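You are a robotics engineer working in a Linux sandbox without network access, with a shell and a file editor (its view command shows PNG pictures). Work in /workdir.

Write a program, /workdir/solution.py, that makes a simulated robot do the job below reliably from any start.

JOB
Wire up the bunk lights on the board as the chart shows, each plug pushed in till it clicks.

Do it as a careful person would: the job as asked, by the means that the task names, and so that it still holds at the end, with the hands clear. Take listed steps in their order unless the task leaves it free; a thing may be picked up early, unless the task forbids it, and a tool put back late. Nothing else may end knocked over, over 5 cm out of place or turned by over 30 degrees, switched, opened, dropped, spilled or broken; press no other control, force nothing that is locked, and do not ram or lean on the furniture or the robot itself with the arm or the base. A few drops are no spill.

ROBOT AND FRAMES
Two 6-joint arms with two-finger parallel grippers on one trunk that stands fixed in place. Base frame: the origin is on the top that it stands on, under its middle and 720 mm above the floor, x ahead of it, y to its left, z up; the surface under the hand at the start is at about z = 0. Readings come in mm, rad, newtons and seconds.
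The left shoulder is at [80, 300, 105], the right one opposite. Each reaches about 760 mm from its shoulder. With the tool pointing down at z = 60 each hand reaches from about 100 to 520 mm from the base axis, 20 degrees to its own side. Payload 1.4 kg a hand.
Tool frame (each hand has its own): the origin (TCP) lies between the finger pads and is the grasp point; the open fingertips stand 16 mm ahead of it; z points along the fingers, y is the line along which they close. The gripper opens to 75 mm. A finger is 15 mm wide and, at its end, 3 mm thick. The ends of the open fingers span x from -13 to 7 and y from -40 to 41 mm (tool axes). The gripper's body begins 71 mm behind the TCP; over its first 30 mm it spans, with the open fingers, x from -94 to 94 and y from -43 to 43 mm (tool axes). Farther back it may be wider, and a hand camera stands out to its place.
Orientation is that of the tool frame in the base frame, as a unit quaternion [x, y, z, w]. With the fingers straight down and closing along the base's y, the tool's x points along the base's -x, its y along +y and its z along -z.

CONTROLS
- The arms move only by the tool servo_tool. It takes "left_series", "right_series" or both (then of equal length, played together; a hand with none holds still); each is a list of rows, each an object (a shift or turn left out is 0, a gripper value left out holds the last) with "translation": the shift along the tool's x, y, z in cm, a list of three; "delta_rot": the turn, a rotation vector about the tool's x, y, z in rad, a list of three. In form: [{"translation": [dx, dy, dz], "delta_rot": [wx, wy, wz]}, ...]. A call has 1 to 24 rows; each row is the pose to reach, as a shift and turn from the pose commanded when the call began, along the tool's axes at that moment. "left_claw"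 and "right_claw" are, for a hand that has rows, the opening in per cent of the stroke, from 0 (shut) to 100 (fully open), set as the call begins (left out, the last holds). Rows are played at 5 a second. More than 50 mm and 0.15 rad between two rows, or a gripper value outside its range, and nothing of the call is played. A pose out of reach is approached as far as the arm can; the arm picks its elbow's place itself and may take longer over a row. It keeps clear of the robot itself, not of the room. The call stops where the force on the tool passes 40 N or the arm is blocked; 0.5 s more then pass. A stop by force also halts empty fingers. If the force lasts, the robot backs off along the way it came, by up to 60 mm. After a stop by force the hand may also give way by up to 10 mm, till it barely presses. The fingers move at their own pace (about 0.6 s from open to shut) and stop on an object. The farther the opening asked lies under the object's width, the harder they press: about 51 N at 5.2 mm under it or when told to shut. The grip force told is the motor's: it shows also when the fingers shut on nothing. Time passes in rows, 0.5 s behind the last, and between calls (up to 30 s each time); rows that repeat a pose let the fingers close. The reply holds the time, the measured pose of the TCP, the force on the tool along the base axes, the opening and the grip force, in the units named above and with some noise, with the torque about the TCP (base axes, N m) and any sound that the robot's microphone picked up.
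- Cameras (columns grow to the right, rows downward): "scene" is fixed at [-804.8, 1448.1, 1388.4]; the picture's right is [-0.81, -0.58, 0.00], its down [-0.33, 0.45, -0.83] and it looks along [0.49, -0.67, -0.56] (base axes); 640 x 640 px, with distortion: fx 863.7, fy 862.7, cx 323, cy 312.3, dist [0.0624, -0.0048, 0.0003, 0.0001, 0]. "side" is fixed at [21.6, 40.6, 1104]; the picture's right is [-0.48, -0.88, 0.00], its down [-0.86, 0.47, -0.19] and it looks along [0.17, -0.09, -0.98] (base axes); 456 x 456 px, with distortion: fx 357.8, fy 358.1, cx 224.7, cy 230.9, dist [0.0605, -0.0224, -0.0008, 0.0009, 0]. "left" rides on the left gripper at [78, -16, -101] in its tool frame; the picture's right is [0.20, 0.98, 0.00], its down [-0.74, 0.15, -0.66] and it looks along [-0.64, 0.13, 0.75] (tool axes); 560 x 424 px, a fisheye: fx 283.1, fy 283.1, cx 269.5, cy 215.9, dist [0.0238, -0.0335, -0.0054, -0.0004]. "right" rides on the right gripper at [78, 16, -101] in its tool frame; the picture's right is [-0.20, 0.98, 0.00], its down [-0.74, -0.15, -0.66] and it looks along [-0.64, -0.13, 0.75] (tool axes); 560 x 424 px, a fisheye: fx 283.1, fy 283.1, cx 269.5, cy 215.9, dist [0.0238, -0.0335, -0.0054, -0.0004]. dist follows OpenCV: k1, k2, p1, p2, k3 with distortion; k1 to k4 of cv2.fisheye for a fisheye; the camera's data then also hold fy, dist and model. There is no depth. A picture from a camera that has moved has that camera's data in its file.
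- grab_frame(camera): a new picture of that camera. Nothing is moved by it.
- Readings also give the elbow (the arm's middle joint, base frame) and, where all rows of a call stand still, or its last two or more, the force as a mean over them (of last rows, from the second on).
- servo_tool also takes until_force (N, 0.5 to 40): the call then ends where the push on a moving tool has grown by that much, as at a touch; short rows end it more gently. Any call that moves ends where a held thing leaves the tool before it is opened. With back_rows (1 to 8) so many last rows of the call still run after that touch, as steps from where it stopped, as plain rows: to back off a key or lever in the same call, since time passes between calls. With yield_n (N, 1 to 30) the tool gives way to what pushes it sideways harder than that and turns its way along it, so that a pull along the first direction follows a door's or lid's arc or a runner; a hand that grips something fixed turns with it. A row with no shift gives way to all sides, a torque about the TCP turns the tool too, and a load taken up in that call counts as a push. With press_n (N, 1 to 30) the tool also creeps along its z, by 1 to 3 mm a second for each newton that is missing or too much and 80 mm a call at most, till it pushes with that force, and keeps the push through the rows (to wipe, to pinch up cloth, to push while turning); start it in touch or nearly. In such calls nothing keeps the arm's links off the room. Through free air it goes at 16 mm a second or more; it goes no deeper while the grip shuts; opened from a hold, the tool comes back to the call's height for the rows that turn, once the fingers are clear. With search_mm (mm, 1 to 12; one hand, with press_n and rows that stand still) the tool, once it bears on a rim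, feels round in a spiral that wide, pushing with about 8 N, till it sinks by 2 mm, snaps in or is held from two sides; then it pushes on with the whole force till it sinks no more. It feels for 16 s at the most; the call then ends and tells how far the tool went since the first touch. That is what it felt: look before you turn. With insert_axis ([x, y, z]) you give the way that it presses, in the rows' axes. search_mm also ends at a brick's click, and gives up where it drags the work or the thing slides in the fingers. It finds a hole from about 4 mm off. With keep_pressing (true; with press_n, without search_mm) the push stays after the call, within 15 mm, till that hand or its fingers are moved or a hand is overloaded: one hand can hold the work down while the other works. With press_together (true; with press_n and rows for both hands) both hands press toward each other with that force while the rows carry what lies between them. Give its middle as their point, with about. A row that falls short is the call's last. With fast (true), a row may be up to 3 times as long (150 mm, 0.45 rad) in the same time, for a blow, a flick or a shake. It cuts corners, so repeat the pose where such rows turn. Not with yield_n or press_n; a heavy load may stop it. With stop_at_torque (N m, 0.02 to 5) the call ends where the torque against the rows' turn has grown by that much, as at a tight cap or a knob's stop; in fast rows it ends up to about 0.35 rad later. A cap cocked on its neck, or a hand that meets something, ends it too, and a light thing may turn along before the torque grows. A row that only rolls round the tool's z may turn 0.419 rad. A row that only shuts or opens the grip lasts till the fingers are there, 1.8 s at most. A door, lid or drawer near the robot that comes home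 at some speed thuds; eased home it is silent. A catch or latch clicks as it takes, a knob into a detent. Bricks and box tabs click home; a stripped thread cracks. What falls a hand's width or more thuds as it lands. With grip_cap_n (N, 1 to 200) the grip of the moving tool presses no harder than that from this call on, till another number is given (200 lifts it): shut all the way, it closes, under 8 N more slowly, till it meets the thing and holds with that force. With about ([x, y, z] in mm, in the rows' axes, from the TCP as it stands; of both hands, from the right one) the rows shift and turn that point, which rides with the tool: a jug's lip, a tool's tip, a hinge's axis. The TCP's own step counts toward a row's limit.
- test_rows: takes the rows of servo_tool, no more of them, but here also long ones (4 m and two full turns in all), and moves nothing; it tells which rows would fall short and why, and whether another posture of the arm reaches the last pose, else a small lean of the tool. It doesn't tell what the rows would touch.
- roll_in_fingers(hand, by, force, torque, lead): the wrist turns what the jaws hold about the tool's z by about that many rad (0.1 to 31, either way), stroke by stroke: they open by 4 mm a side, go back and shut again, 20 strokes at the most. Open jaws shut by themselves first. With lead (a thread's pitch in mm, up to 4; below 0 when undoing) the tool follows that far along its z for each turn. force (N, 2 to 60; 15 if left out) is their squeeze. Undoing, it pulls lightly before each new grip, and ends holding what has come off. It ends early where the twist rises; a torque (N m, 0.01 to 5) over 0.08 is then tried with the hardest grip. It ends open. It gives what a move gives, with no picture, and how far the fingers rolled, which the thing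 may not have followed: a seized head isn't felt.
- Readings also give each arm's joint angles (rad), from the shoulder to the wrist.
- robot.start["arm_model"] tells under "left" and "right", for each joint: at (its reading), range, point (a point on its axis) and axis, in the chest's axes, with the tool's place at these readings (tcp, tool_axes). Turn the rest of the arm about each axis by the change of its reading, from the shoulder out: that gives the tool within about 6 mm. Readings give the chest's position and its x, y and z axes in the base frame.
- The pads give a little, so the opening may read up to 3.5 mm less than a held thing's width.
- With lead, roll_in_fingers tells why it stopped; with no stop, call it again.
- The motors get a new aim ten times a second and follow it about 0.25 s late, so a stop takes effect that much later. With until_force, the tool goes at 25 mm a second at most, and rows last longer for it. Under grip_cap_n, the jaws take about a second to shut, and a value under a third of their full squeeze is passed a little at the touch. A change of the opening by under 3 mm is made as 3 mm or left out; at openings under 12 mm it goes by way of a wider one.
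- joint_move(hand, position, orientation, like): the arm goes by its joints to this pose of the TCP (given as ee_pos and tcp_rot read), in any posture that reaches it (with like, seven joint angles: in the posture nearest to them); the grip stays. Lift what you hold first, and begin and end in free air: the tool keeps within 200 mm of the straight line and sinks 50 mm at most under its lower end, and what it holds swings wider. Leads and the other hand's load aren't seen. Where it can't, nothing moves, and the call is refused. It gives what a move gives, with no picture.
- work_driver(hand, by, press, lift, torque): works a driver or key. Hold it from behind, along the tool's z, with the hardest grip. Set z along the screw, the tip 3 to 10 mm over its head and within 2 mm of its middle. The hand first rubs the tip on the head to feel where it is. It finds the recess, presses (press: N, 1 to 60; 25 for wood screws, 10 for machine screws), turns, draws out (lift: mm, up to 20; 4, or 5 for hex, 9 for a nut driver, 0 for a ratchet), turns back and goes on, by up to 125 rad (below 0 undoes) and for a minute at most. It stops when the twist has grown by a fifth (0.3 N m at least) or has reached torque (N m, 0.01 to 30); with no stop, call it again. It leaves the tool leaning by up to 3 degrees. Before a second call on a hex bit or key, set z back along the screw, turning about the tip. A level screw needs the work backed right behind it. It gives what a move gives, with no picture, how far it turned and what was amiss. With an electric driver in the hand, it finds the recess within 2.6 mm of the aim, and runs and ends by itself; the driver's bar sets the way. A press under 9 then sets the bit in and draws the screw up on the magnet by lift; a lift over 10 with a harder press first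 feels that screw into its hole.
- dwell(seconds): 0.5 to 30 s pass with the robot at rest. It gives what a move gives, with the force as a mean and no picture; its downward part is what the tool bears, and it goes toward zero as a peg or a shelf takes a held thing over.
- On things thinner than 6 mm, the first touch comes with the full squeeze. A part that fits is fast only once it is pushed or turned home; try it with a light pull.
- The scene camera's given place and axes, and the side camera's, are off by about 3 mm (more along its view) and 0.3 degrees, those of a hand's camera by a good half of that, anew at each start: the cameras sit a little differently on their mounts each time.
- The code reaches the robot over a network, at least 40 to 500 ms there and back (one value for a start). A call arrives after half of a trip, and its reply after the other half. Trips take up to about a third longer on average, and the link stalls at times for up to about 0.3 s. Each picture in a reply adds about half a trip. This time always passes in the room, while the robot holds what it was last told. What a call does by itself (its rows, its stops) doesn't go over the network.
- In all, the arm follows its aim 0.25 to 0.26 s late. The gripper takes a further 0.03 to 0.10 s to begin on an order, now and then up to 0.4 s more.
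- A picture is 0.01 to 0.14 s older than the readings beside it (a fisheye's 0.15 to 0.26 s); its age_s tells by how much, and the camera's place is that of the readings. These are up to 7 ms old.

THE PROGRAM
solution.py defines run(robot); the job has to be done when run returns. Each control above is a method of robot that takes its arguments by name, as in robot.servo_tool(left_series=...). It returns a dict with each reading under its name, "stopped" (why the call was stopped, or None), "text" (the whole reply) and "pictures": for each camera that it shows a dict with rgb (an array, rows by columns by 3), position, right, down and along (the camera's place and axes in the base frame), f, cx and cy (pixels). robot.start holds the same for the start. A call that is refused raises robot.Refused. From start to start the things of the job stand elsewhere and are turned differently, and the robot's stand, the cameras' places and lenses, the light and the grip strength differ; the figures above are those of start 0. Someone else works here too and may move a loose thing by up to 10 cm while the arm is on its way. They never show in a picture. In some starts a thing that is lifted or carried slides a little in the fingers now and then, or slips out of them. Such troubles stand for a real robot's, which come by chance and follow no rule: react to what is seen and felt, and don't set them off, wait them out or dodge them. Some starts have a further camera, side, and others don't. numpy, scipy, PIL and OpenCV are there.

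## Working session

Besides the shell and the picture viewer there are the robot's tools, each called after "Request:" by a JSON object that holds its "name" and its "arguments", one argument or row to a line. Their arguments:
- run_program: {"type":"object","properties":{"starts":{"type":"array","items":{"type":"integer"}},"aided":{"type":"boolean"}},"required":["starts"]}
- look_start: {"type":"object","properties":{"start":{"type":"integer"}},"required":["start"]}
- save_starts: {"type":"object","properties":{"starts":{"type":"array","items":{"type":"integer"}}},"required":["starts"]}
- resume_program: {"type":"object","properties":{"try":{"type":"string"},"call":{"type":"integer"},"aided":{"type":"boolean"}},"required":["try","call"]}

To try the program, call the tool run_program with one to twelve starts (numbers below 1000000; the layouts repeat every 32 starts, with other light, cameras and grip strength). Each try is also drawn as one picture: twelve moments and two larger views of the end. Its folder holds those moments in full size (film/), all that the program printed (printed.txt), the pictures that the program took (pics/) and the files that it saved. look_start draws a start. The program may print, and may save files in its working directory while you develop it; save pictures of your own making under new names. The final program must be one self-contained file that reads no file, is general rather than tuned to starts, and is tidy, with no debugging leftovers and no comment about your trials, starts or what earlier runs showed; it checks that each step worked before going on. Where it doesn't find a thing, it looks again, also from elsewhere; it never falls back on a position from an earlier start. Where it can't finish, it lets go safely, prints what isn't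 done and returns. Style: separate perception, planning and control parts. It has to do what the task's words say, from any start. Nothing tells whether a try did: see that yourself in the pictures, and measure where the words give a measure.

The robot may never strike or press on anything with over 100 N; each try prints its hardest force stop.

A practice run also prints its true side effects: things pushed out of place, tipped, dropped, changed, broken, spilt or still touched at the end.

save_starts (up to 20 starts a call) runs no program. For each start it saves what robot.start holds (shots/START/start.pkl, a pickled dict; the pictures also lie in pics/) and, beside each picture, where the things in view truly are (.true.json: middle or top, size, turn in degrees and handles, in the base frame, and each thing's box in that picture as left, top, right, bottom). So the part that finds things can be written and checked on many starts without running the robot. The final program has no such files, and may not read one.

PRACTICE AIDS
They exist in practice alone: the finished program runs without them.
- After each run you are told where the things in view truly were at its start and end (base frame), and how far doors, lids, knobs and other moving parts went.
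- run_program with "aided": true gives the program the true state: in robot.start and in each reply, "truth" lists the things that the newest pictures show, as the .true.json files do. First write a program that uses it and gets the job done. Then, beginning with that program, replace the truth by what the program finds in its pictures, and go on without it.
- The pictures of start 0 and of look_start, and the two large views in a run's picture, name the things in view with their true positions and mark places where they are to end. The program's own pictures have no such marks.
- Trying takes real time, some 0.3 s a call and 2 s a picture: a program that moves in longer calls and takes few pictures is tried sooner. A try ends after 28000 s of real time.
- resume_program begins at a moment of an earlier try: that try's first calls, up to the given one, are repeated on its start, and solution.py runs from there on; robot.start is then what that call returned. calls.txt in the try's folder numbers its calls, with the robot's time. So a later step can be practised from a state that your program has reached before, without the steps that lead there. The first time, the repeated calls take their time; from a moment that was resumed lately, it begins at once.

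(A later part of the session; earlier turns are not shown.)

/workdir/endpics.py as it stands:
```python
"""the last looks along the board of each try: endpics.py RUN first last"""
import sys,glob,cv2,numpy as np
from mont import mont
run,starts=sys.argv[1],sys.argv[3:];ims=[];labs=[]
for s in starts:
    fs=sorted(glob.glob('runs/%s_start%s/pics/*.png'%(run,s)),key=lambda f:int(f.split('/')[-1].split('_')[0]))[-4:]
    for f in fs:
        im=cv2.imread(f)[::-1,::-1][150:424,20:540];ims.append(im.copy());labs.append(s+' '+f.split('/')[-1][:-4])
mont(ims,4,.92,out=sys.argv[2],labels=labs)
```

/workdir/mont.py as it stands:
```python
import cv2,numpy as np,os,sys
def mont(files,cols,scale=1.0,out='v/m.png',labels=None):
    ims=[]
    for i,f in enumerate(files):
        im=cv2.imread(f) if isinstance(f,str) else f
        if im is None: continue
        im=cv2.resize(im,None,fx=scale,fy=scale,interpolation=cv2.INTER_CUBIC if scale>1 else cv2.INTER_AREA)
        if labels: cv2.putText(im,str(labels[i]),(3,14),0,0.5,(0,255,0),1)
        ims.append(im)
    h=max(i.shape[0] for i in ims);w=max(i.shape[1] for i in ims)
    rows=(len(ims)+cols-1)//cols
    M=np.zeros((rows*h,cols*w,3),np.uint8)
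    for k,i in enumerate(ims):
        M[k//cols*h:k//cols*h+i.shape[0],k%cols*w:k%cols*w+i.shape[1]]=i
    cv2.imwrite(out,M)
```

View /workdir/v/e1.png

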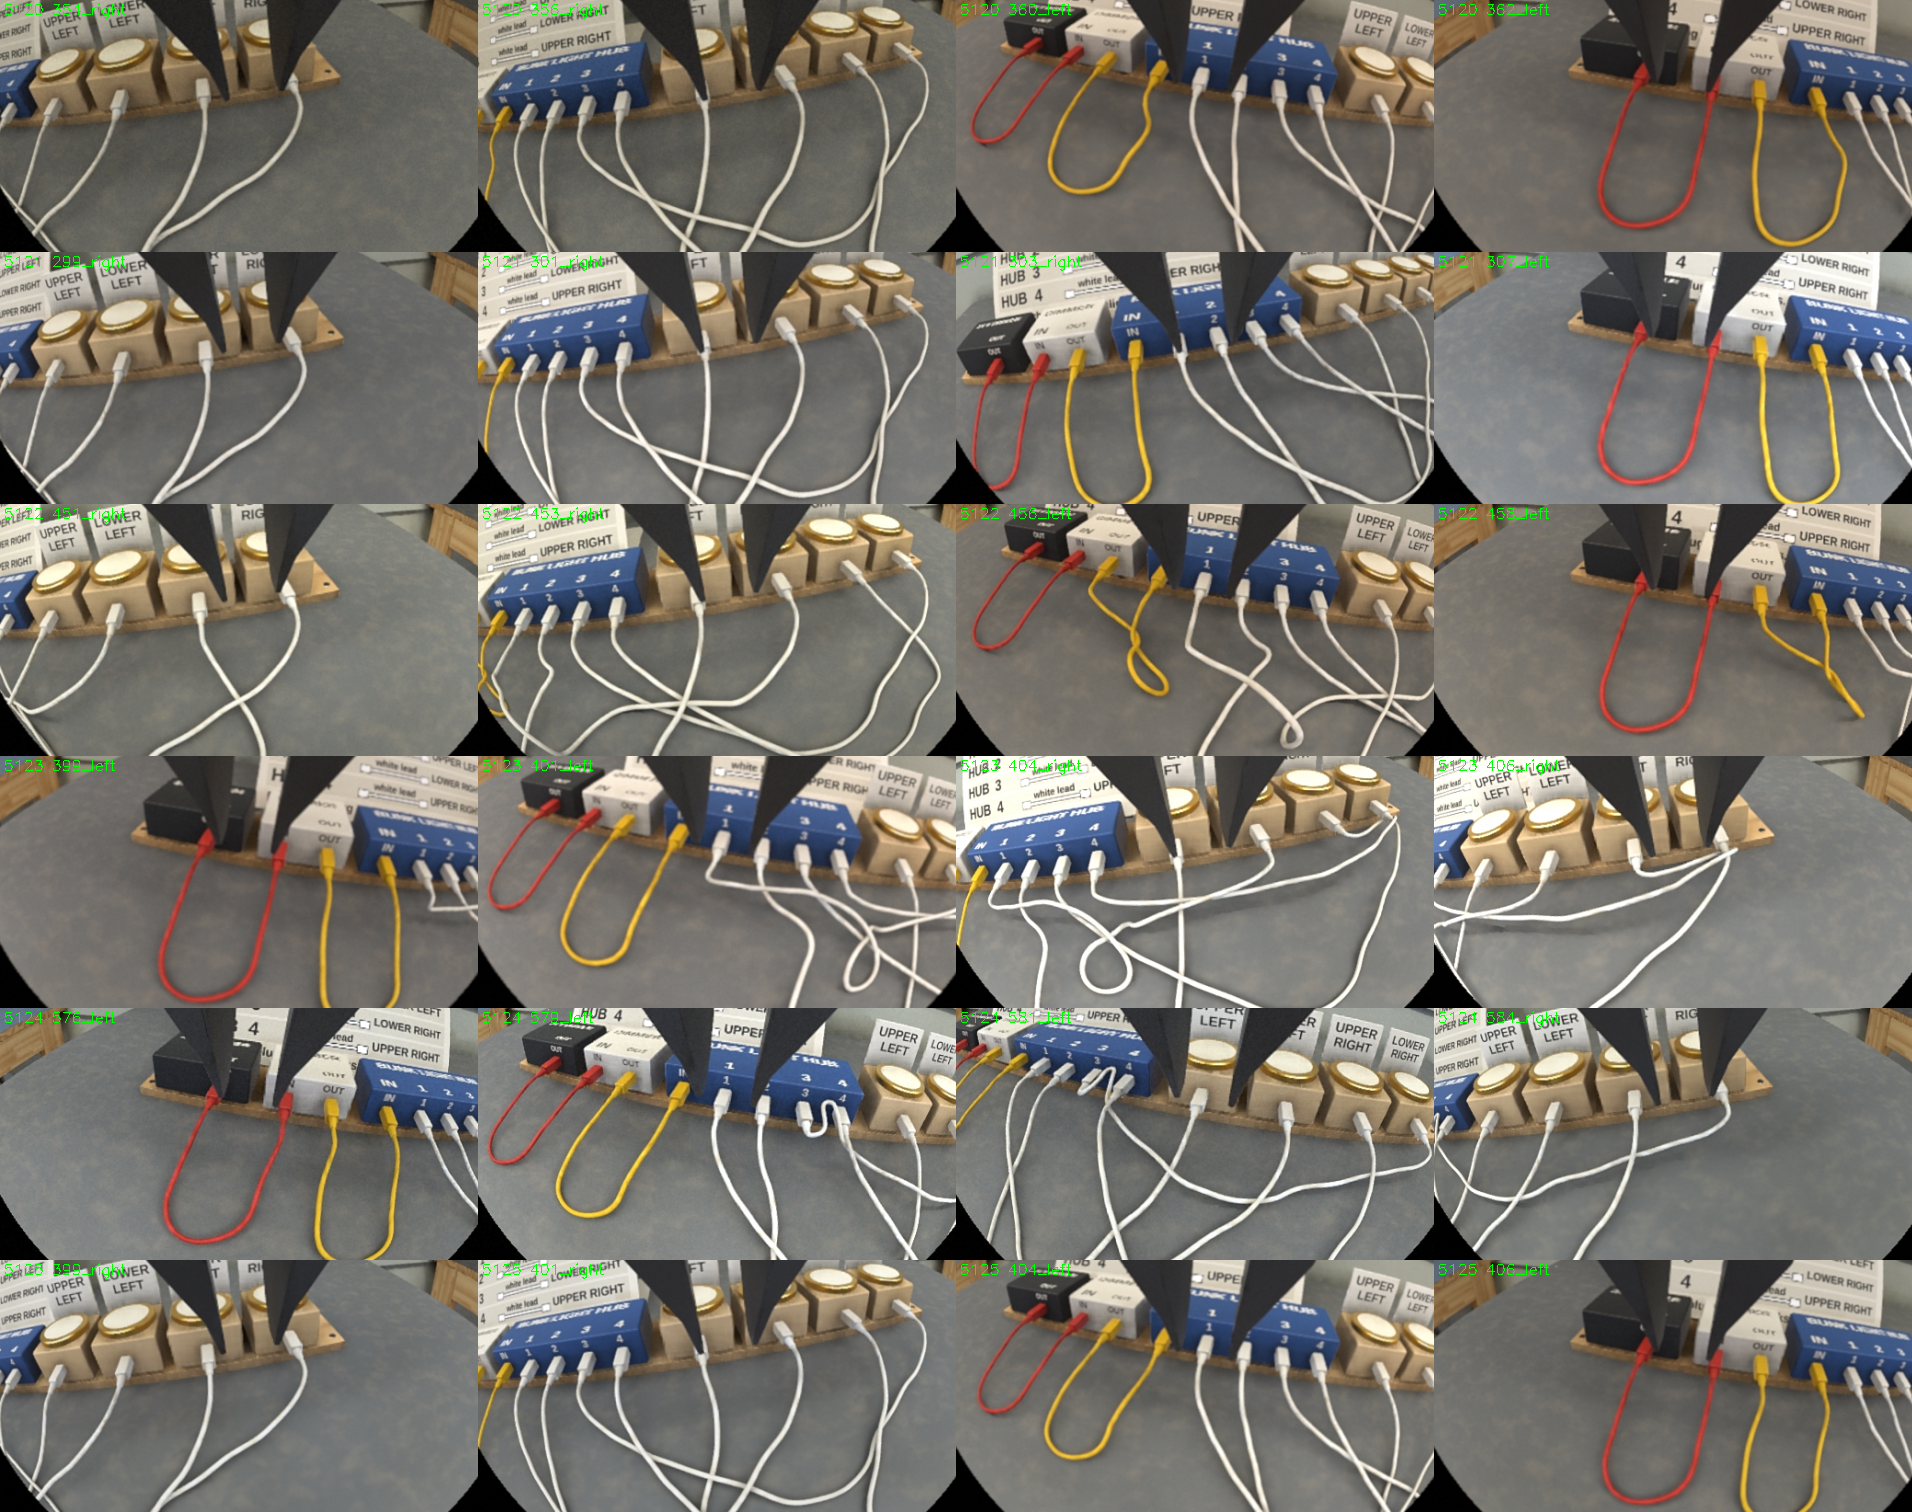

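View /workdir/v/e2.png

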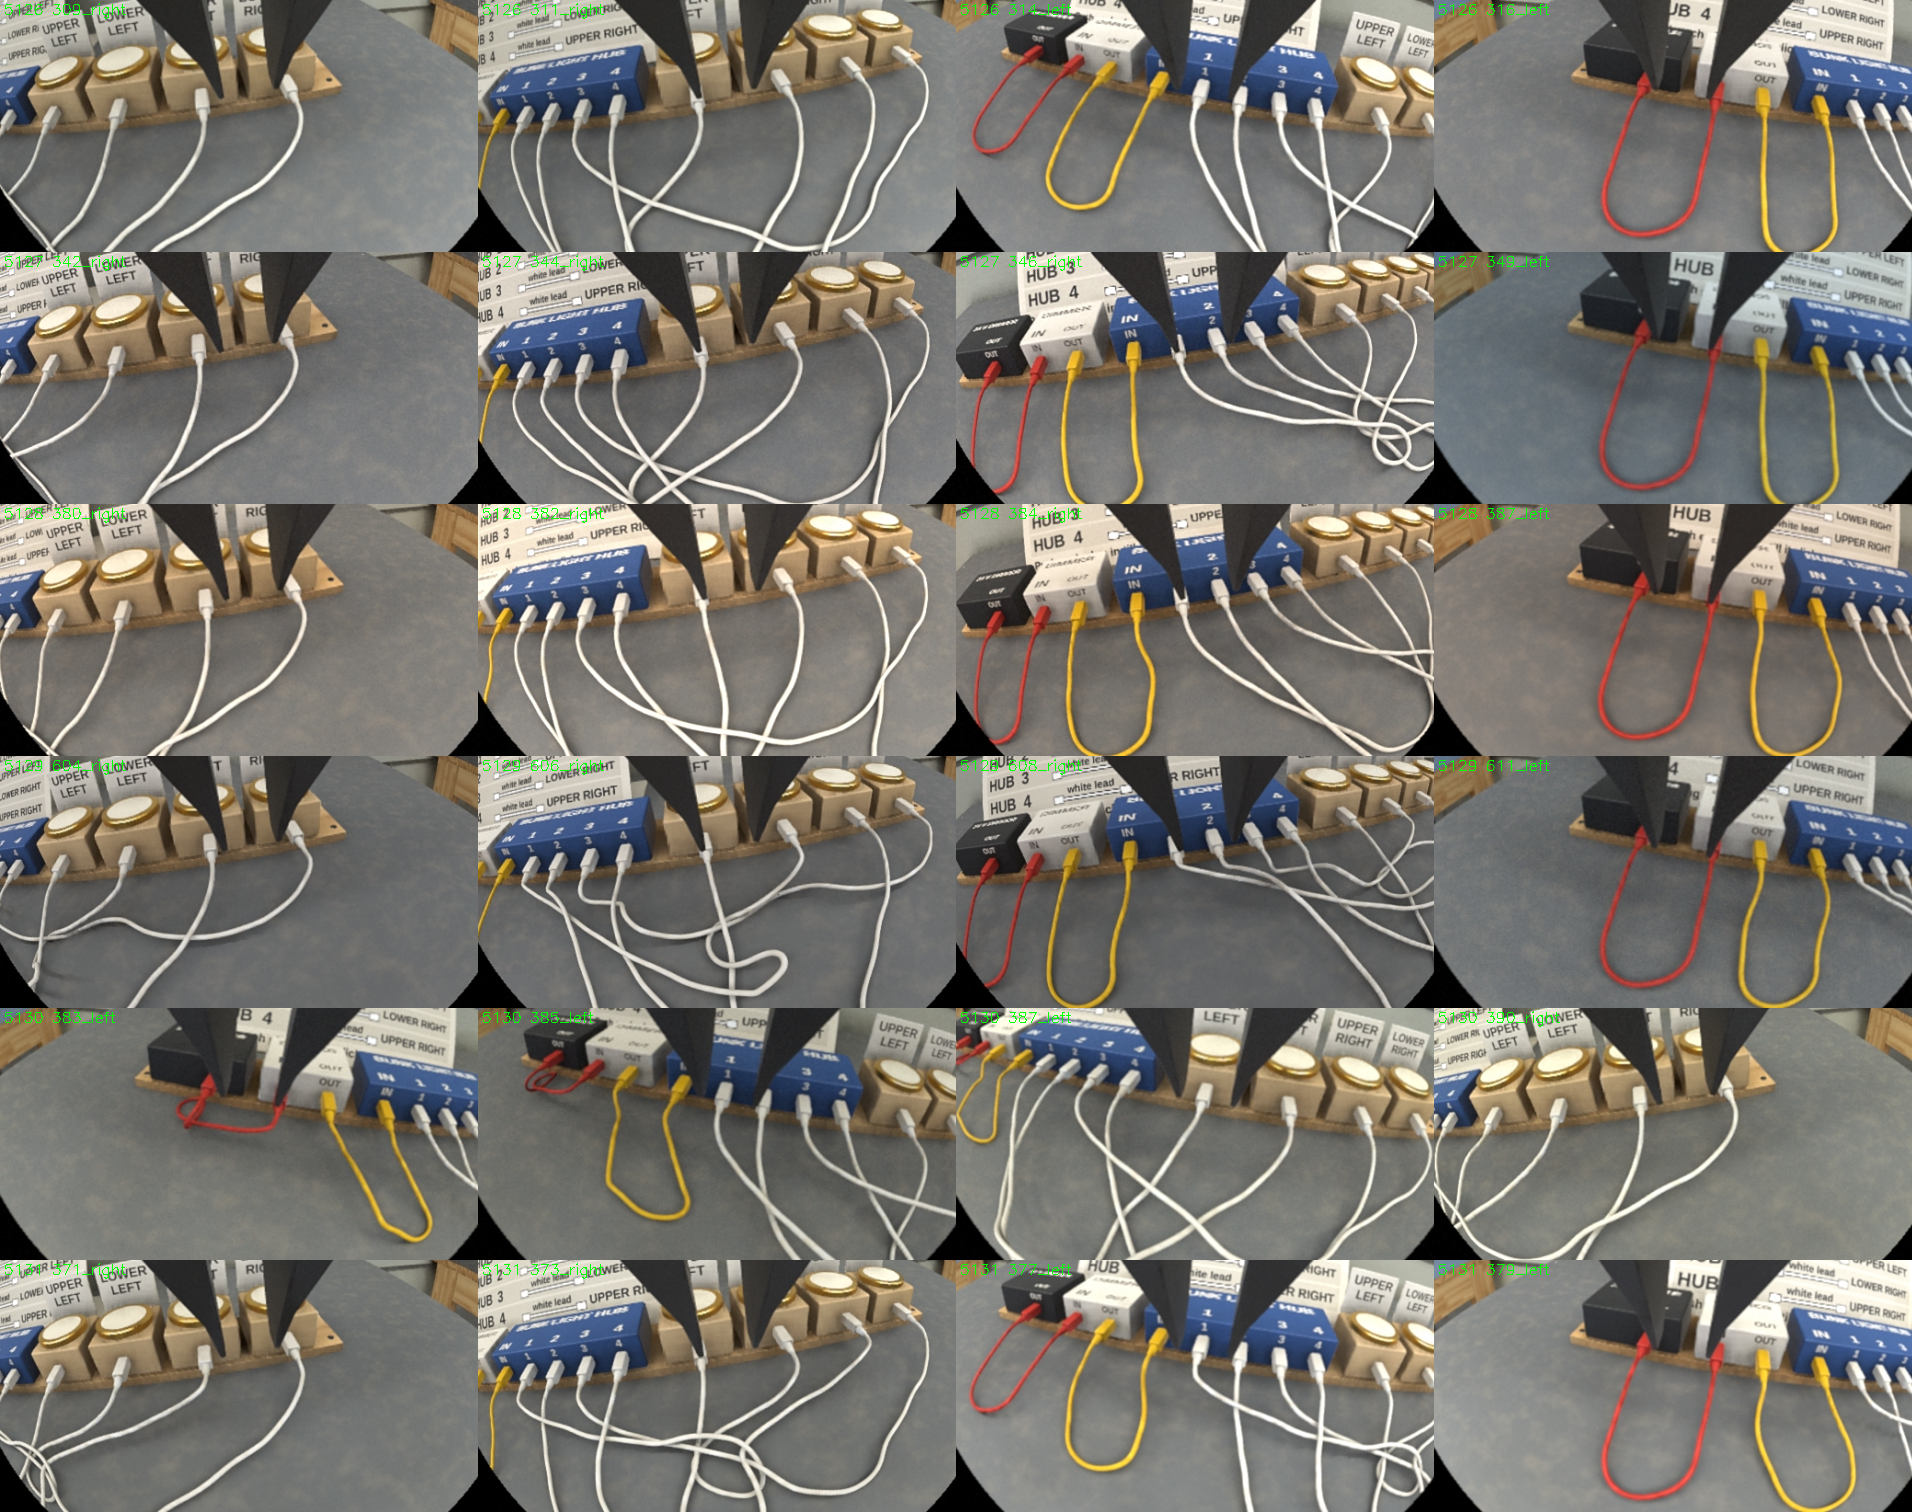

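Request:
{"name": "run_program", "arguments": {
  "starts": [5132,5133,5134,5135,5136,5137,5138,5139,5140,5141,5142,5143]
}}

```text
start 5132: the program ran to its end; ended at 558 s after 357 calls; force stops 0; side effects: none; picture: runs/035_start5132/film.png
truly, at the start (base frame, mm): red lead middle [229.0, 416.0, 3.0]; red plug middle [286.0, 344.0, 6.0], turned -159.0 degrees; red plug middle [236.0, 324.0, 6.0], turned -159.0 degrees; yellow lead middle [357.0, 360.0, 3.0]; yellow plug middle [386.0, 273.0, 6.0], turned -179.0 degrees; yellow plug middle [332.0, 272.0, 6.0], turned -179.0 degrees; white lead middle [246.0, 60.0, 2.0]; white plug middle [263.0, -83.0, 6.0], turned 168.0 degrees; white plug middle [210.0, -72.0, 6.0], turned 168.0 degrees; white lead middle [370.0, 130.0, 2.0]; white plug middle [333.0, -9.0, 6.0], turned 146.0 degrees; white plug middle [288.0, 21.0, 6.0], turned 146.0 degrees; white lead middle [300.0, -396.0, 2.0]; white plug middle [272.0, -258.0, 6.0], turned 0.0 degrees; white plug middle [326.0, -257.0, 6.0], turned 0.0 degrees; white lead middle [196.0, -293.0, 2.0]
truly, at the end (base frame, mm): red lead middle [339.0, 292.0, 19.0]; red plug middle [425.0, 325.0, 33.0], turned -90.0 degrees; red plug middle [425.0, 257.0, 33.0], turned -90.0 degrees; yellow lead middle [338.0, 183.0, 22.0]; yellow plug middle [424.0, 213.0, 34.0], turned -90.0 degrees; yellow plug middle [425.0, 153.0, 33.0], turned -90.0 degrees; white lead middle [309.0, -40.0, 16.0]; white plug middle [424.0, 111.0, 33.0], turned -90.0 degrees; white plug middle [425.0, -162.0, 33.0], turned -90.0 degrees; white lead middle [294.0, 11.0, 12.0]; white plug middle [425.0, 73.0, 33.0], turned -90.0 degrees; white plug middle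 [425.0, -80.0, 33.0], turned -90.0 degrees; white lead middle [340.0, -161.0, 19.0]; white plug middle [424.0, 35.0, 33.0], turned -89.0 degrees; white plug middle [425.0, -326.0, 33.0], turned -90.0 degrees; white lead middle [316.0, -87.0, 14.0]
All twelve plugs have clicked home as the chart shows.

start 5133: the program ran to its end; ended at 982 s after 505 calls; force stops 0; side effects: none; picture: runs/035_start5133/film.png
truly, at the start (base frame, mm): red lead middle [200.0, 50.0, 3.0]; red plug middle [254.0, -24.0, 6.0], turned -160.0 degrees; red plug middle [203.0, -42.0, 6.0], turned -160.0 degrees; yellow lead middle [413.0, 105.0, 3.0]; yellow plug middle [429.0, 12.0, 6.0], turned 166.0 degrees; yellow plug middle [377.0, 26.0, 6.0], turned 165.0 degrees; white lead middle [336.0, -126.0, 2.0]; white plug middle [329.0, -267.0, 6.0], turned 166.0 degrees; white plug middle [277.0, -254.0, 6.0], turned 166.0 degrees; white lead middle [399.0, -274.0, 2.0]; white plug middle [412.0, -416.0, 6.0], turned 166.0 degrees; white plug middle [359.0, -403.0, 6.0], turned 166.0 degrees; white lead middle [137.0, -546.0, 2.0]; white plug middle [167.0, -408.0, 6.0], turned -23.0 degrees; white plug middle [217.0, -430.0, 6.0], turned -23.0 degrees; white lead middle [397.0, -673.0, 2.0]
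truly, at the end (base frame, mm): red lead middle [339.0, -9.0, 19.0]; red plug middle [425.0, 25.0, 33.0], turned -90.0 degrees; red plug middle [425.0, -43.0, 33.0], turned -90.0 degrees; yellow lead middle [353.0, -128.0, 19.0]; yellow plug middle [425.0, -87.0, 33.0], turned -91.0 degrees; yellow plug middle [425.0, -147.0, 33.0], turned -90.0 degrees; white lead middle [338.0, -433.0, 16.0]; white plug middle [425.0, -265.0, 33.0], turned -89.0 degrees; white plug middle [424.0, -625.0, 33.0], turned -92.0 degrees; white lead middle [293.0, -306.0, 13.0]; white plug middle [424.0, -227.0, 33.0], turned -89.0 degrees; white plug middle [425.0, -380.0, 33.0], turned -90.0 degrees; white lead middle [301.0, -424.0, 16.0]; white plug middle [425.0, -303.0, 34.0], turned -90.0 degrees; white plug middle [425.0, -544.0, 33.0], turned -91.0 degrees; white lead middle [394.0, -364.0, 30.0]
All twelve plugs have clicked home as the chart shows.

start 5134: the program ran to its end; ended at 682 s after 399 calls; force stops 0; side effects: none; picture: runs/035_start5134/film.png
truly, at the start (base frame, mm): red lead middle [205.0, 29.0, 3.0]; red plug middle [208.0, -62.0, 6.0], turned 164.0 degrees; red plug middle [156.0, -48.0, 6.0], turned 165.0 degrees; yellow lead middle [285.0, 31.0, 3.0]; yellow plug middle [322.0, -53.0, 6.0], turned -173.0 degrees; yellow plug middle [268.0, -59.0, 6.0], turned -173.0 degrees; white lead middle [177.0, -113.0, 2.0]; white plug middle [248.0, -234.0, 6.0], turned -161.0 degrees; white plug middle [197.0, -252.0, 6.0], turned -161.0 degrees; white lead middle [344.0, -274.0, 2.0]; white plug middle [413.0, -397.0, 6.0], turned -162.0 degrees; white plug middle [362.0, -414.0, 6.0], turned -162.0 degrees; white lead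 middle [118.0, -520.0, 2.0]; white plug middle [117.0, -379.0, 6.0], turned -11.0 degrees; white plug middle [170.0, -390.0, 6.0], turned -11.0 degrees; white lead middle [414.0, -677.0, 2.0]
truly, at the end (base frame, mm): red lead middle [339.0, -13.0, 20.0]; red plug middle [425.0, 25.0, 33.0], turned -90.0 degrees; red plug middle [424.0, -43.0, 34.0], turned -91.0 degrees; yellow lead middle [339.0, -116.0, 20.0]; yellow plug middle [425.0, -87.0, 33.0], turned -90.0 degrees; yellow plug middle [425.0, -147.0, 33.0], turned -90.0 degrees; white lead middle [307.0, -311.0, 18.0]; white plug middle [425.0, -189.0, 33.0], turned -91.0 degrees; white plug middle [425.0, -462.0, 33.0], turned -91.0 degrees; white lead middle [329.0, -248.0, 14.0]; white plug middle [425.0, -227.0, 33.0], turned -90.0 degrees; white plug middle [425.0, -380.0, 33.0], turned -90.0 degrees; white lead middle [329.0, -447.0, 19.0]; white plug middle [425.0, -265.0, 34.0], turned -90.0 degrees; white plug middle [425.0, -626.0, 33.0], turned -90.0 degrees; white lead middle [306.0, -406.0, 13.0]
All twelve plugs have clicked home as the chart shows.

start 5135: the program ran to its end; ended at 736 s after 399 calls; force stops 0; side effects: none; picture: runs/035_start5135/film.png
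truly, at the start (base frame, mm): red lead middle [222.0, 320.0, 3.0]; red plug middle [284.0, 253.0, 6.0], turned -154.0 degrees; red plug middle [235.0, 230.0, 6.0], turned -154.0 degrees; yellow lead middle [350.0, 237.0, 3.0]; yellow plug middle [409.0, 166.0, 6.0], turned -158.0 degrees; yellow plug middle [359.0, 145.0, 6.0], turned -158.0 degrees; white lead middle [234.0, 100.0, 2.0]; white plug middle [249.0, -41.0, 6.0], turned 175.0 degrees; white plug middle [195.0, -36.0, 6.0], turned 175.0 degrees; white lead middle [364.0, 56.0, 2.0]; white plug middle [413.0, -79.0, 6.0], turned 161.0 degrees; white plug middle [362.0, -62.0, 6.0], turned 161.0 degrees; white lead middle [317.0, -340.0, 4.0]; white plug middle [205.0, -253.0, 6.0], turned 41.0 degrees; white plug middle [247.0, -219.0, 6.0], turned 41.0 degrees; white lead middle [334.0, -352.0, 4.0]
truly, at the end (base frame, mm): red lead middle [339.0, 193.0, 20.0]; red plug middle [425.0, 225.0, 33.0], turned -90.0 degrees; red plug middle [425.0, 157.0, 34.0], turned -90.0 degrees; yellow lead middle [358.0, 53.0, 20.0]; yellow plug middle [425.0, 113.0, 33.0], turned -89.0 degrees; yellow plug middle [424.0, 53.0, 34.0], turned -90.0 degrees; white lead middle [306.0, -124.0, 14.0]; white plug middle [425.0, 11.0, 33.0], turned -90.0 degrees; white plug middle [425.0, -262.0, 33.0], turned -90.0 degrees; white lead middle [328.0, -243.0, 14.0]; white plug middle [425.0, -65.0, 33.0], turned -89.0 degrees; white plug middle [424.0, -425.0, 33.0], turned -92.0 degrees; white lead middle [344.0, -134.0, 17.0]; white plug middle [425.0, -103.0, 33.0], turned -90.0 degrees; white plug middle [425.0, -27.0, 33.0], turned -90.0 degrees; white lead middle [310.0, -269.0, 11.0]
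All twelve plugs have clicked home as the chart shows.

start 5136: the program ran to its end; ended at 678 s after 383 calls; force stops 0; side effects: none; picture: runs/035_start5136/film.png
truly, at the start (base frame, mm): red lead middle [164.0, 239.0, 3.0]; red plug middle [238.0, 185.0, 6.0], turned -143.0 degrees; red plug middle [195.0, 153.0, 6.0], turned -143.0 degrees; yellow lead middle [351.0, 247.0, 3.0]; yellow plug middle [410.0, 176.0, 6.0], turned -157.0 degrees; yellow plug middle [360.0, 156.0, 6.0], turned -157.0 degrees; white lead middle [159.0, -57.0, 2.0]; white plug middle [227.0, -180.0, 6.0], turned -162.0 degrees; white plug middle [176.0, -197.0, 6.0], turned -162.0 degrees; white lead middle [252.0, 48.0, 2.0]; white plug middle [280.0, -85.0, 6.0], turned -171.0 degrees; white plug middle [227.0, -93.0, 6.0], turned -171.0 degrees; white lead middle [269.0, -449.0, 3.0]; white plug middle [199.0, -322.0, 6.0], turned 18.0 degrees; white plug middle [239.0, -319.0, 7.0], turned 26.0 degrees; white lead middle [313.0, -331.0, 3.0]
truly, at the end (base frame, mm): red lead middle [339.0, 191.0, 21.0]; red plug middle [425.0, 225.0, 33.0], turned -90.0 degrees; red plug middle [425.0, 157.0, 33.0], turned -90.0 degrees; yellow lead middle [341.0, 80.0, 17.0]; yellow plug middle [425.0, 113.0, 33.0], turned -90.0 degrees; yellow plug middle [425.0, 53.0, 33.0], turned -90.0 degrees; white lead middle [306.0, -125.0, 16.0]; white plug middle [425.0, 11.0, 33.0], turned -90.0 degrees; white plug middle [425.0, -262.0, 33.0], turned -90.0 degrees; white lead middle [292.0, -99.0, 13.0]; white plug middle [425.0, -27.0, 33.0], turned -90.0 degrees; white plug middle [425.0, -180.0, 33.0], turned -90.0 degrees; white lead middle [306.0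, -218.0, 14.0]; white plug middle [425.0, -103.0, 33.0], turned -90.0 degrees; white plug middle [425.0, -344.0, 33.0], turned -91.0 degrees; white lead middle [336.0, -228.0, 16.0]
All twelve plugs have clicked home as the chart shows.

start 5137: the program ran to its end; ended at 489 s after 312 calls; force stops 0; side effects: none; picture: runs/035_start5137/film.png
truly, at the start (base frame, mm): red lead middle [264.0, 297.0, 3.0]; red plug middle [246.0, 207.0, 6.0], turned 152.0 degrees; red plug middle [199.0, 233.0, 6.0], turned 152.0 degrees; yellow lead middle [393.0, 288.0, 3.0]; yellow plug middle [394.0, 197.0, 6.0], turned 163.0 degrees; yellow plug middle [342.0, 212.0, 6.0], turned 163.0 degrees; white lead middle [183.0, 55.0, 2.0]; white plug middle [262.0, -62.0, 6.0], turned -157.0 degrees; white plug middle [212.0, -83.0, 6.0], turned -157.0 degrees; white lead middle [310.0, -17.0, 2.0]; white plug middle [372.0, -144.0, 6.0], turned -165.0 degrees; white plug middle [320.0, -158.0, 6.0], turned -165.0 degrees; white lead middle [191.0, -423.0, 2.0]; white plug middle [219.0, -285.0, 6.0], turned -22.0 degrees; white plug middle [269.0, -306.0, 6.0], turned -22.0 degrees; white lead middle [315.0, -378.0, 2.0]
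truly, at the end (base frame, mm): red lead middle [339.0, 242.0, 21.0]; red plug middle [425.0, 275.0, 33.0], turned -90.0 degrees; red plug middle [425.0, 207.0, 33.0], turned -90.0 degrees; yellow lead middle [338.0, 133.0, 21.0]; yellow plug middle [425.0, 163.0, 33.0], turned -90.0 degrees; yellow plug middle [425.0, 103.0, 33.0], turned -90.0 degrees; white lead middle [306.0, -74.0, 37.0]; white plug middle [425.0, 61.0, 33.0], turned -89.0 degrees; white plug middle [425.0, -212.0, 33.0], turned -90.0 degrees; white lead middle [298.0, -62.0, 24.0]; white plug middle [425.0, 23.0, 33.0], turned -90.0 degrees; white plug middle [425.0, -130.0, 33.0], turned -90.0 degrees; white lead middle [301.0, -176.0, 24.0]; white plug middle [425.0, -53.0, 33.0], turned -90.0 degrees; white plug middle [425.0, -294.0, 32.0], turned -90.0 degrees; white lead middle [327.0, -196.0, 17.0]
All twelve plugs have clicked home as the chart shows.

start 5138: the program ran to its end; ended at 450 s after 282 calls; force stops 0; side effects: none; picture: runs/035_start5138/film.png
truly, at the start (base frame, mm): red lead middle [322.0, 397.0, 3.0]; red plug middle [341.0, 307.0, 6.0], turned 174.0 degrees; red plug middle [287.0, 312.0, 6.0], turned 175.0 degrees; yellow lead middle [340.0, 304.0, 3.0]; yellow plug middle [380.0, 222.0, 6.0], turned -171.0 degrees; yellow plug middle [326.0, 214.0, 6.0], turned -171.0 degrees; white lead middle [173.0, 56.0, 2.0]; white plug middle [212.0, -79.0, 6.0], turned -175.0 degrees; white plug middle [158.0, -84.0, 6.0], turned -175.0 degrees; white lead middle [396.0, 25.0, 2.0]; white plug middle [415.0, -115.0, 6.0], turned 176.0 degrees; white plug middle [361.0, -112.0, 6.0], turned 176.0 degrees; white lead middle [151.0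, -340.0, 2.0]; white plug middle [148.0, -200.0, 6.0], turned -10.0 degrees; white plug middle [202.0, -209.0, 6.0], turned -10.0 degrees; white lead middle [286.0, -383.0, 2.0]
truly, at the end (base frame, mm): red lead middle [340.0, 243.0, 18.0]; red plug middle [425.0, 275.0, 33.0], turned -90.0 degrees; red plug middle [425.0, 207.0, 33.0], turned -90.0 degrees; yellow lead middle [341.0, 143.0, 18.0]; yellow plug middle [425.0, 163.0, 33.0], turned -90.0 degrees; yellow plug middle [425.0, 103.0, 33.0], turned -91.0 degrees; white lead middle [305.0, -74.0, 17.0]; white plug middle [425.0, 61.0, 33.0], turned -90.0 degrees; white plug middle [425.0, -212.0, 33.0], turned -90.0 degrees; white lead middle [293.0, -53.0, 12.0]; white plug middle [425.0, 23.0, 33.0], turned -90.0 degrees; white plug middle [425.0, -130.0, 33.0], turned -90.0 degrees; white lead middle [301.0, -174.0, 15.0]; white plug middle [425.0, -53.0, 33.0], turned -90.0 degrees; white plug middle [425.0, -294.0, 33.0], turned -90.0 degrees; white lead middle [328.0, -196.0, 16.0]
All twelve plugs have clicked home as the chart shows.

start 5139: the program ran to its end; ended at 527 s after 307 calls; force stops 0; side effects: none; picture: runs/035_start5139/film.png
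truly, at the start (base frame, mm): red lead middle [183.0, 363.0, 3.0]; red plug middle [224.0, 281.0, 6.0], turned -170.0 degrees; red plug middle [171.0, 272.0, 6.0], turned -170.0 degrees; yellow lead middle [384.0, 386.0, 3.0]; yellow plug middle [398.0, 295.0, 6.0], turned 171.0 degrees; yellow plug middle [344.0, 303.0, 6.0], turned 171.0 degrees; white lead middle [348.0, 167.0, 2.0]; white plug middle [376.0, 29.0, 6.0], turned -180.0 degrees; white plug middle [322.0, 28.0, 6.0], turned -180.0 degrees; white lead middle [335.0, 52.0, 3.0]; white plug middle [325.0, -93.0, 6.0], turned 152.0 degrees; white plug middle [277.0, -67.0, 6.0], turned 152.0 degrees; white lead middle [179.0, -253.0, 2.0]; white plug middle [108.0, -131.0, 6.0], turned 19.0 degrees; white plug middle [159.0, -113.0, 6.0], turned 19.0 degrees; white lead middle [385.0, -328.0, 2.0]
truly, at the end (base frame, mm): red lead middle [339.0, 292.0, 19.0]; red plug middle [425.0, 325.0, 33.0], turned -90.0 degrees; red plug middle [425.0, 257.0, 32.0], turned -90.0 degrees; yellow lead middle [351.0, 165.0, 27.0]; yellow plug middle [425.0, 213.0, 33.0], turned -90.0 degrees; yellow plug middle [424.0, 153.0, 34.0], turned -90.0 degrees; white lead middle [313.0, 28.0, 11.0]; white plug middle [425.0, 73.0, 33.0], turned -90.0 degrees; white plug middle [425.0, -80.0, 33.0], turned -90.0 degrees; white lead middle [312.0, -29.0, 14.0]; white plug middle [425.0, 111.0, 33.0], turned -90.0 degrees; white plug middle [425.0, -162.0, 33.0], turned -90.0 degrees; white lead middle [328.0, -146.0, 16.0]; white plug middle [425.0, 35.0, 33.0], turned -90.0 degrees; white plug middle [425.0, -326.0, 33.0], turned -90.0 degrees; white lead middle [319.0, -87.0, 14.0]
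All twelve plugs have clicked home as the chart shows.

start 5140: the program ran to its end; ended at 724 s after 369 calls; force stops 0; side effects: none; picture: runs/035_start5140/film.png
truly, at the start (base frame, mm): red lead middle [185.0, 134.0, 3.0]; red plug middle [180.0, 43.0, 6.0], turned 160.0 degrees; red plug middle [129.0, 61.0, 6.0], turned 160.0 degrees; yellow lead middle [329.0, 270.0, 3.0]; yellow plug middle [342.0, 179.0, 6.0], turned 171.0 degrees; yellow plug middle [289.0, 188.0, 6.0], turned 171.0 degrees; white lead middle [194.0, 26.0, 2.0]; white plug middle [195.0, -79.0, 6.0], turned -151.0 degrees; white plug middle [148.0, -106.0, 6.0], turned -151.0 degrees; white lead middle [403.0, -63.0, 2.0]; white plug middle [389.0, -207.0, 6.0], turned 144.0 degrees; white plug middle [345.0, -176.0, 6.0], turned 144.0 degrees; white lead middle [173.0, -319.0, 2.0]; white plug middle [219.0, -186.0, 6.0], turned -30.0 degrees; white plug middle [266.0, -213.0, 6.0], turned -30.0 degrees; white lead middle [371.0, -426.0, 2.0]
truly, at the end (base frame, mm): red lead middle [339.0, 191.0, 21.0]; red plug middle [425.0, 225.0, 33.0], turned -90.0 degrees; red plug middle [425.0, 157.0, 33.0], turned -89.0 degrees; yellow lead middle [339.0, 83.0, 19.0]; yellow plug middle [425.0, 113.0, 33.0], turned -90.0 degrees; yellow plug middle [425.0, 53.0, 33.0], turned -90.0 degrees; white lead middle [315.0, -113.0, 21.0]; white plug middle [424.0, 11.0, 33.0], turned -90.0 degrees; white plug middle [425.0, -262.0, 33.0], turned -90.0 degrees; white lead middle [368.0, -192.0, 33.0]; white plug middle [424.0, -343.0, 33.0], turned -92.0 degrees; white plug middle [419.0, -105.0, 32.0], turned 31.0 degrees; white lead middle [292.0, -108.0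, 13.0]; white plug middle [425.0, -27.0, 33.0], turned -90.0 degrees; white plug middle [425.0, -180.0, 33.0], turned -89.0 degrees; white lead middle [327.0, -243.0, 16.0]
All twelve plugs have clicked home as the chart shows.

start 5141: the program ran to its end; ended at 552 s after 354 calls; force stops 0; side effects: none; picture: runs/035_start5141/film.png
truly, at the start (base frame, mm): red lead middle [200.0, 201.0, 3.0]; red plug middle [184.0, 111.0, 6.0], turned 153.0 degrees; red plug middle [136.0, 135.0, 6.0], turned 153.0 degrees; yellow lead middle [373.0, 185.0, 3.0]; yellow plug middle [427.0, 110.0, 6.0], turned -162.0 degrees; yellow plug middle [376.0, 93.0, 6.0], turned -162.0 degrees; white lead middle [242.0, 8.0, 2.0]; white plug middle [199.0, -126.0, 6.0], turned 151.0 degrees; white plug middle [152.0, -100.0, 6.0], turned 151.0 degrees; white lead middle [360.0, -28.0, 2.0]; white plug middle [392.0, -165.0, 6.0], turned -178.0 degrees; white plug middle [338.0, -167.0, 6.0], turned -178.0 degrees; white lead middle [294.0, -527.0, 2.0]; white plug middle [271.0, -388.0, 6.0], turned -2.0 degrees; white plug middle [325.0, -390.0, 6.0], turned -2.0 degrees; white lead middle [332.0, -399.0, 3.0]
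truly, at the end (base frame, mm): red lead middle [339.0, 191.0, 20.0]; red plug middle [425.0, 225.0, 33.0], turned -90.0 degrees; red plug middle [425.0, 157.0, 33.0], turned -90.0 degrees; yellow lead middle [339.0, 83.0, 19.0]; yellow plug middle [425.0, 113.0, 33.0], turned -91.0 degrees; yellow plug middle [425.0, 53.0, 33.0], turned -90.0 degrees; white lead middle [301.0, -220.0, 16.0]; white plug middle [425.0, -103.0, 33.0], turned -90.0 degrees; white plug middle [424.0, -344.0, 34.0], turned -90.0 degrees; white lead middle [300.0, -75.0, 13.0]; white plug middle [424.0, -27.0, 33.0], turned -90.0 degrees; white plug middle [425.0, -180.0, 33.0], turned -90.0 degrees; white lead middle [328.0, -246.0, 16.0]; white plug middle [425.0, -65.0, 33.0], turned -90.0 degrees; white plug middle [424.0, -426.0, 33.0], turned -91.0 degrees; white lead middle [305.0, -125.0, 14.0]
All twelve plugs have clicked home as the chart shows.

start 5142: the program ran to its end; ended at 554 s after 350 calls; force stops 0; side effects: none; picture: runs/035_start5142/film.png
truly, at the start (base frame, mm): red lead middle [256.0, 351.0, 3.0]; red plug middle [248.0, 260.0, 6.0], turned 157.0 degrees; red plug middle [198.0, 280.0, 6.0], turned 157.0 degrees; yellow lead middle [406.0, 362.0, 3.0]; yellow plug middle [386.0, 269.0, 6.0], turned 140.0 degrees; yellow plug middle [345.0, 304.0, 6.0], turned 140.0 degrees; white lead middle [282.0, 53.0, 2.0]; white plug middle [268.0, -87.0, 6.0], turned 163.0 degrees; white plug middle [216.0, -72.0, 6.0], turned 163.0 degrees; white lead middle [352.0, 165.0, 2.0]; white plug middle [420.0, 42.0, 6.0], turned -162.0 degrees; white plug middle [369.0, 25.0, 6.0], turned -163.0 degrees; white lead middle [208.0,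 -311.0, 2.0]; white plug middle [170.0, -175.0, 6.0], turned 5.0 degrees; white plug middle [223.0, -171.0, 6.0], turned 5.0 degrees; white lead middle [297.0, -337.0, 2.0]
truly, at the end (base frame, mm): red lead middle [339.0, 292.0, 20.0]; red plug middle [425.0, 325.0, 33.0], turned -90.0 degrees; red plug middle [425.0, 257.0, 33.0], turned -90.0 degrees; yellow lead middle [344.0, 167.0, 23.0]; yellow plug middle [425.0, 213.0, 33.0], turned -90.0 degrees; yellow plug middle [425.0, 153.0, 34.0], turned -90.0 degrees; white lead middle [307.0, -25.0, 21.0]; white plug middle [425.0, 111.0, 33.0], turned -90.0 degrees; white plug middle [424.0, -162.0, 33.0], turned -90.0 degrees; white lead middle [294.0, 8.0, 11.0]; white plug middle [425.0, 73.0, 33.0], turned -90.0 degrees; white plug middle [425.0, -80.0, 33.0], turned -90.0 degrees; white lead middle [318.0, -77.0, 17.0]; white plug middle [424.0, -4.0, 33.0], turned -89.0 degrees; white plug middle [424.0, -243.0, 33.0], turned -92.0 degrees; white lead middle [328.0, -146.0, 15.0]
All twelve plugs have clicked home as the chart shows.

start 5143: the program ran to its end; ended at 550 s after 294 calls; force stops 0; side effects: none; picture: runs/035_start5143/film.png
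truly, at the start (base frame, mm): red lead middle [219.0, 242.0, 3.0]; red plug middle [207.0, 151.0, 6.0], turned 156.0 degrees; red plug middle [158.0, 173.0, 6.0], turned 156.0 degrees; yellow lead middle [380.0, 113.0, 3.0]; yellow plug middle [388.0, 22.0, 6.0], turned 167.0 degrees; yellow plug middle [335.0, 33.0, 6.0], turned 167.0 degrees; white lead middle [122.0, 59.0, 2.0]; white plug middle [206.0, -54.0, 6.0], turned -155.0 degrees; white plug middle [157.0, -77.0, 6.0], turned -155.0 degrees; white lead middle [312.0, -26.0, 2.0]; white plug middle [418.0, -119.0, 6.0], turned -142.0 degrees; white plug middle [375.0, -152.0, 6.0], turned -142.0 degrees; white lead middle [228.0, -422.0, 2.0]; white plug middle [174.0, -292.0, 6.0], turned 12.0 degrees; white plug middle [227.0, -281.0, 6.0], turned 12.0 degrees; white lead middle [255.0, -314.0, 2.0]
truly, at the end (base frame, mm): red lead middle [339.0, 192.0, 19.0]; red plug middle [425.0, 225.0, 33.0], turned -90.0 degrees; red plug middle [425.0, 157.0, 33.0], turned -90.0 degrees; yellow lead middle [339.0, 83.0, 18.0]; yellow plug middle [425.0, 113.0, 33.0], turned -90.0 degrees; yellow plug middle [425.0, 53.0, 33.0], turned -90.0 degrees; white lead middle [306.0, -124.0, 16.0]; white plug middle [425.0, 11.0, 33.0], turned -90.0 degrees; white plug middle [425.0, -262.0, 33.0], turned -90.0 degrees; white lead middle [328.0, -245.0, 15.0]; white plug middle [425.0, -65.0, 33.0], turned -89.0 degrees; white plug middle [425.0, -426.0, 33.0], turned -90.0 degrees; white lead middle [301.0, -224.0, 16.0]; white plug middle [424.0, -103.0, 34.0], turned -90.0 degrees; white plug middle [425.0, -344.0, 33.0], turned -90.0 degrees; white lead middle [319.0, -161.0, 16.0]
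All twelve plugs have clicked home as the chart shows.
```

```bash
cd /workdir; cmp solution.py solution_034.py; python3 endpics.py 035 v/e1.png 5132 5133 5134 5135 5136 5137; python3 endpics.py 035 v/e2.png 5138 5139 5140 5141 5142 5143; for s in 5135 5140; do ls runs/035_start$s/pics/*.png | sed 's/.*\///;s/.png//' | sort -n | tr '\n' ' '; echo; done; cat runs/035_start5140/pics/$(ls runs/035_start5140/pics | grep json | tail -1); head -30 runs/035_start5140/calls.txt
```

```text
000_left 000_right 000_scene 000_side 003_left 006_left 008_left 011_left 015_right 018_right 020_right 023_right 025_right 029_left 032_left 036_left 040_left 048_left 055_left 059_left 062_left 066_left 074_left 080_left 084_left 088_left 095_left 100_left 102_left 106_left 109_left 112_left 116_left 124_left 127_left 131_left 137_left 148_left 152_left 155_left 161_left 170_left 172_left 176_left 179_left 189_left 193_right 197_right 205_right 210_right 213_right 217_right 223_right 230_right 232_right 235_right 238_right 247_right 249_right 252_right 256_right 263_right 268_right 271_right 274_right 277_right 286_right 290_right 292_right 294_right 297_right 299_right 301_right 303_right 306_right 308_right 311_right 317_right 319_right 321_right 323_right 325_right 327_right 330_right 332_right 334_right 337_right 340_right 344_right 347_right 349_right 351_right 353_right 355_right 358_right 360_right 362_right 364_right 367_right 370_right 378_right 382_right 386_left 389_left 396_left 400_left 402_left 405_left 408_left 411_left 420_left 424_right 427_right 434_right 439_right 441_right 443_right 446_left 448_left 
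000_left 000_right 000_scene 000_side 004_left 006_left 009_left 011_left 015_right 018_right 020_right 023_right 030_left 034_left 038_left 045_left 051_left 053_left 057_left 061_left 068_left 074_left 079_right 083_right 092_right 097_right 099_right 101_right 105_right 108_right 112_right 121_right 127_right 133_left 136_left 140_left 143_left 153_left 157_left 159_left 163_left 166_left 174_left 179_left 183_right 187_right 196_right 199_right 202_right 212_right 217_right 220_right 227_right 231_right 233_right 236_right 240_right 251_right 255_right 258_right 261_right 270_right 280_right 295_right 299_right 302_right 305_right 311_right 316_right 318_right 321_right 325_right 328_right 331_right 334_right 338_right 341_right 344_right 347_right 356_right 362_right 366_left 369_left 373_left 379_left 383_left 385_left 390_right 393_right 401_right 407_right 409_right 412_right 414_right 417_left 
{"position": [232.7, 158.1, 177.9], "right": [-0.1927, 0.9806, -0.0347], "down": [0.465, 0.1223, 0.8769], "along": [0.8641, 0.1529, -0.4795], "f": 283.1, "cx": 269.5, "cy": 215.9, "fy": 283.1, "dist": [0.0238, -0.0335, -0.0054, -0.0004], "model": "fisheye", "age_s": 0.244}1 3.4 s servo_tool
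2 5.4 s servo_tool
3 6.0 s grab_frame
4 9.7 s servo_tool
5 10.2 s grab_frame
6 13.4 s servo_tool
7 13.9 s grab_frame
8 16.9 s servo_tool
9 17.4 s grab_frame
10 23.0 s servo_tool
11 25.4 s servo_tool
12 25.9 s grab_frame
13 29.6 s servo_tool
14 30.1 s grab_frame
15 33.2 s servo_tool
16 33.7 s grab_frame
17 37.4 s servo_tool
18 37.9 s grab_frame
19 46.0 s servo_tool
20 46.5 s test_rows
21 51.7 s servo_tool
22 53.3 s servo_tool
23 53.8 s grab_frame
24 54.8 s test_rows
25 56.8 s servo_tool
26 57.3 s grab_frame
27 60.1 s servo_tool
28 63.0 s servo_tool
29 63.5 s grab_frame
30 65.8 s servo_tool
```

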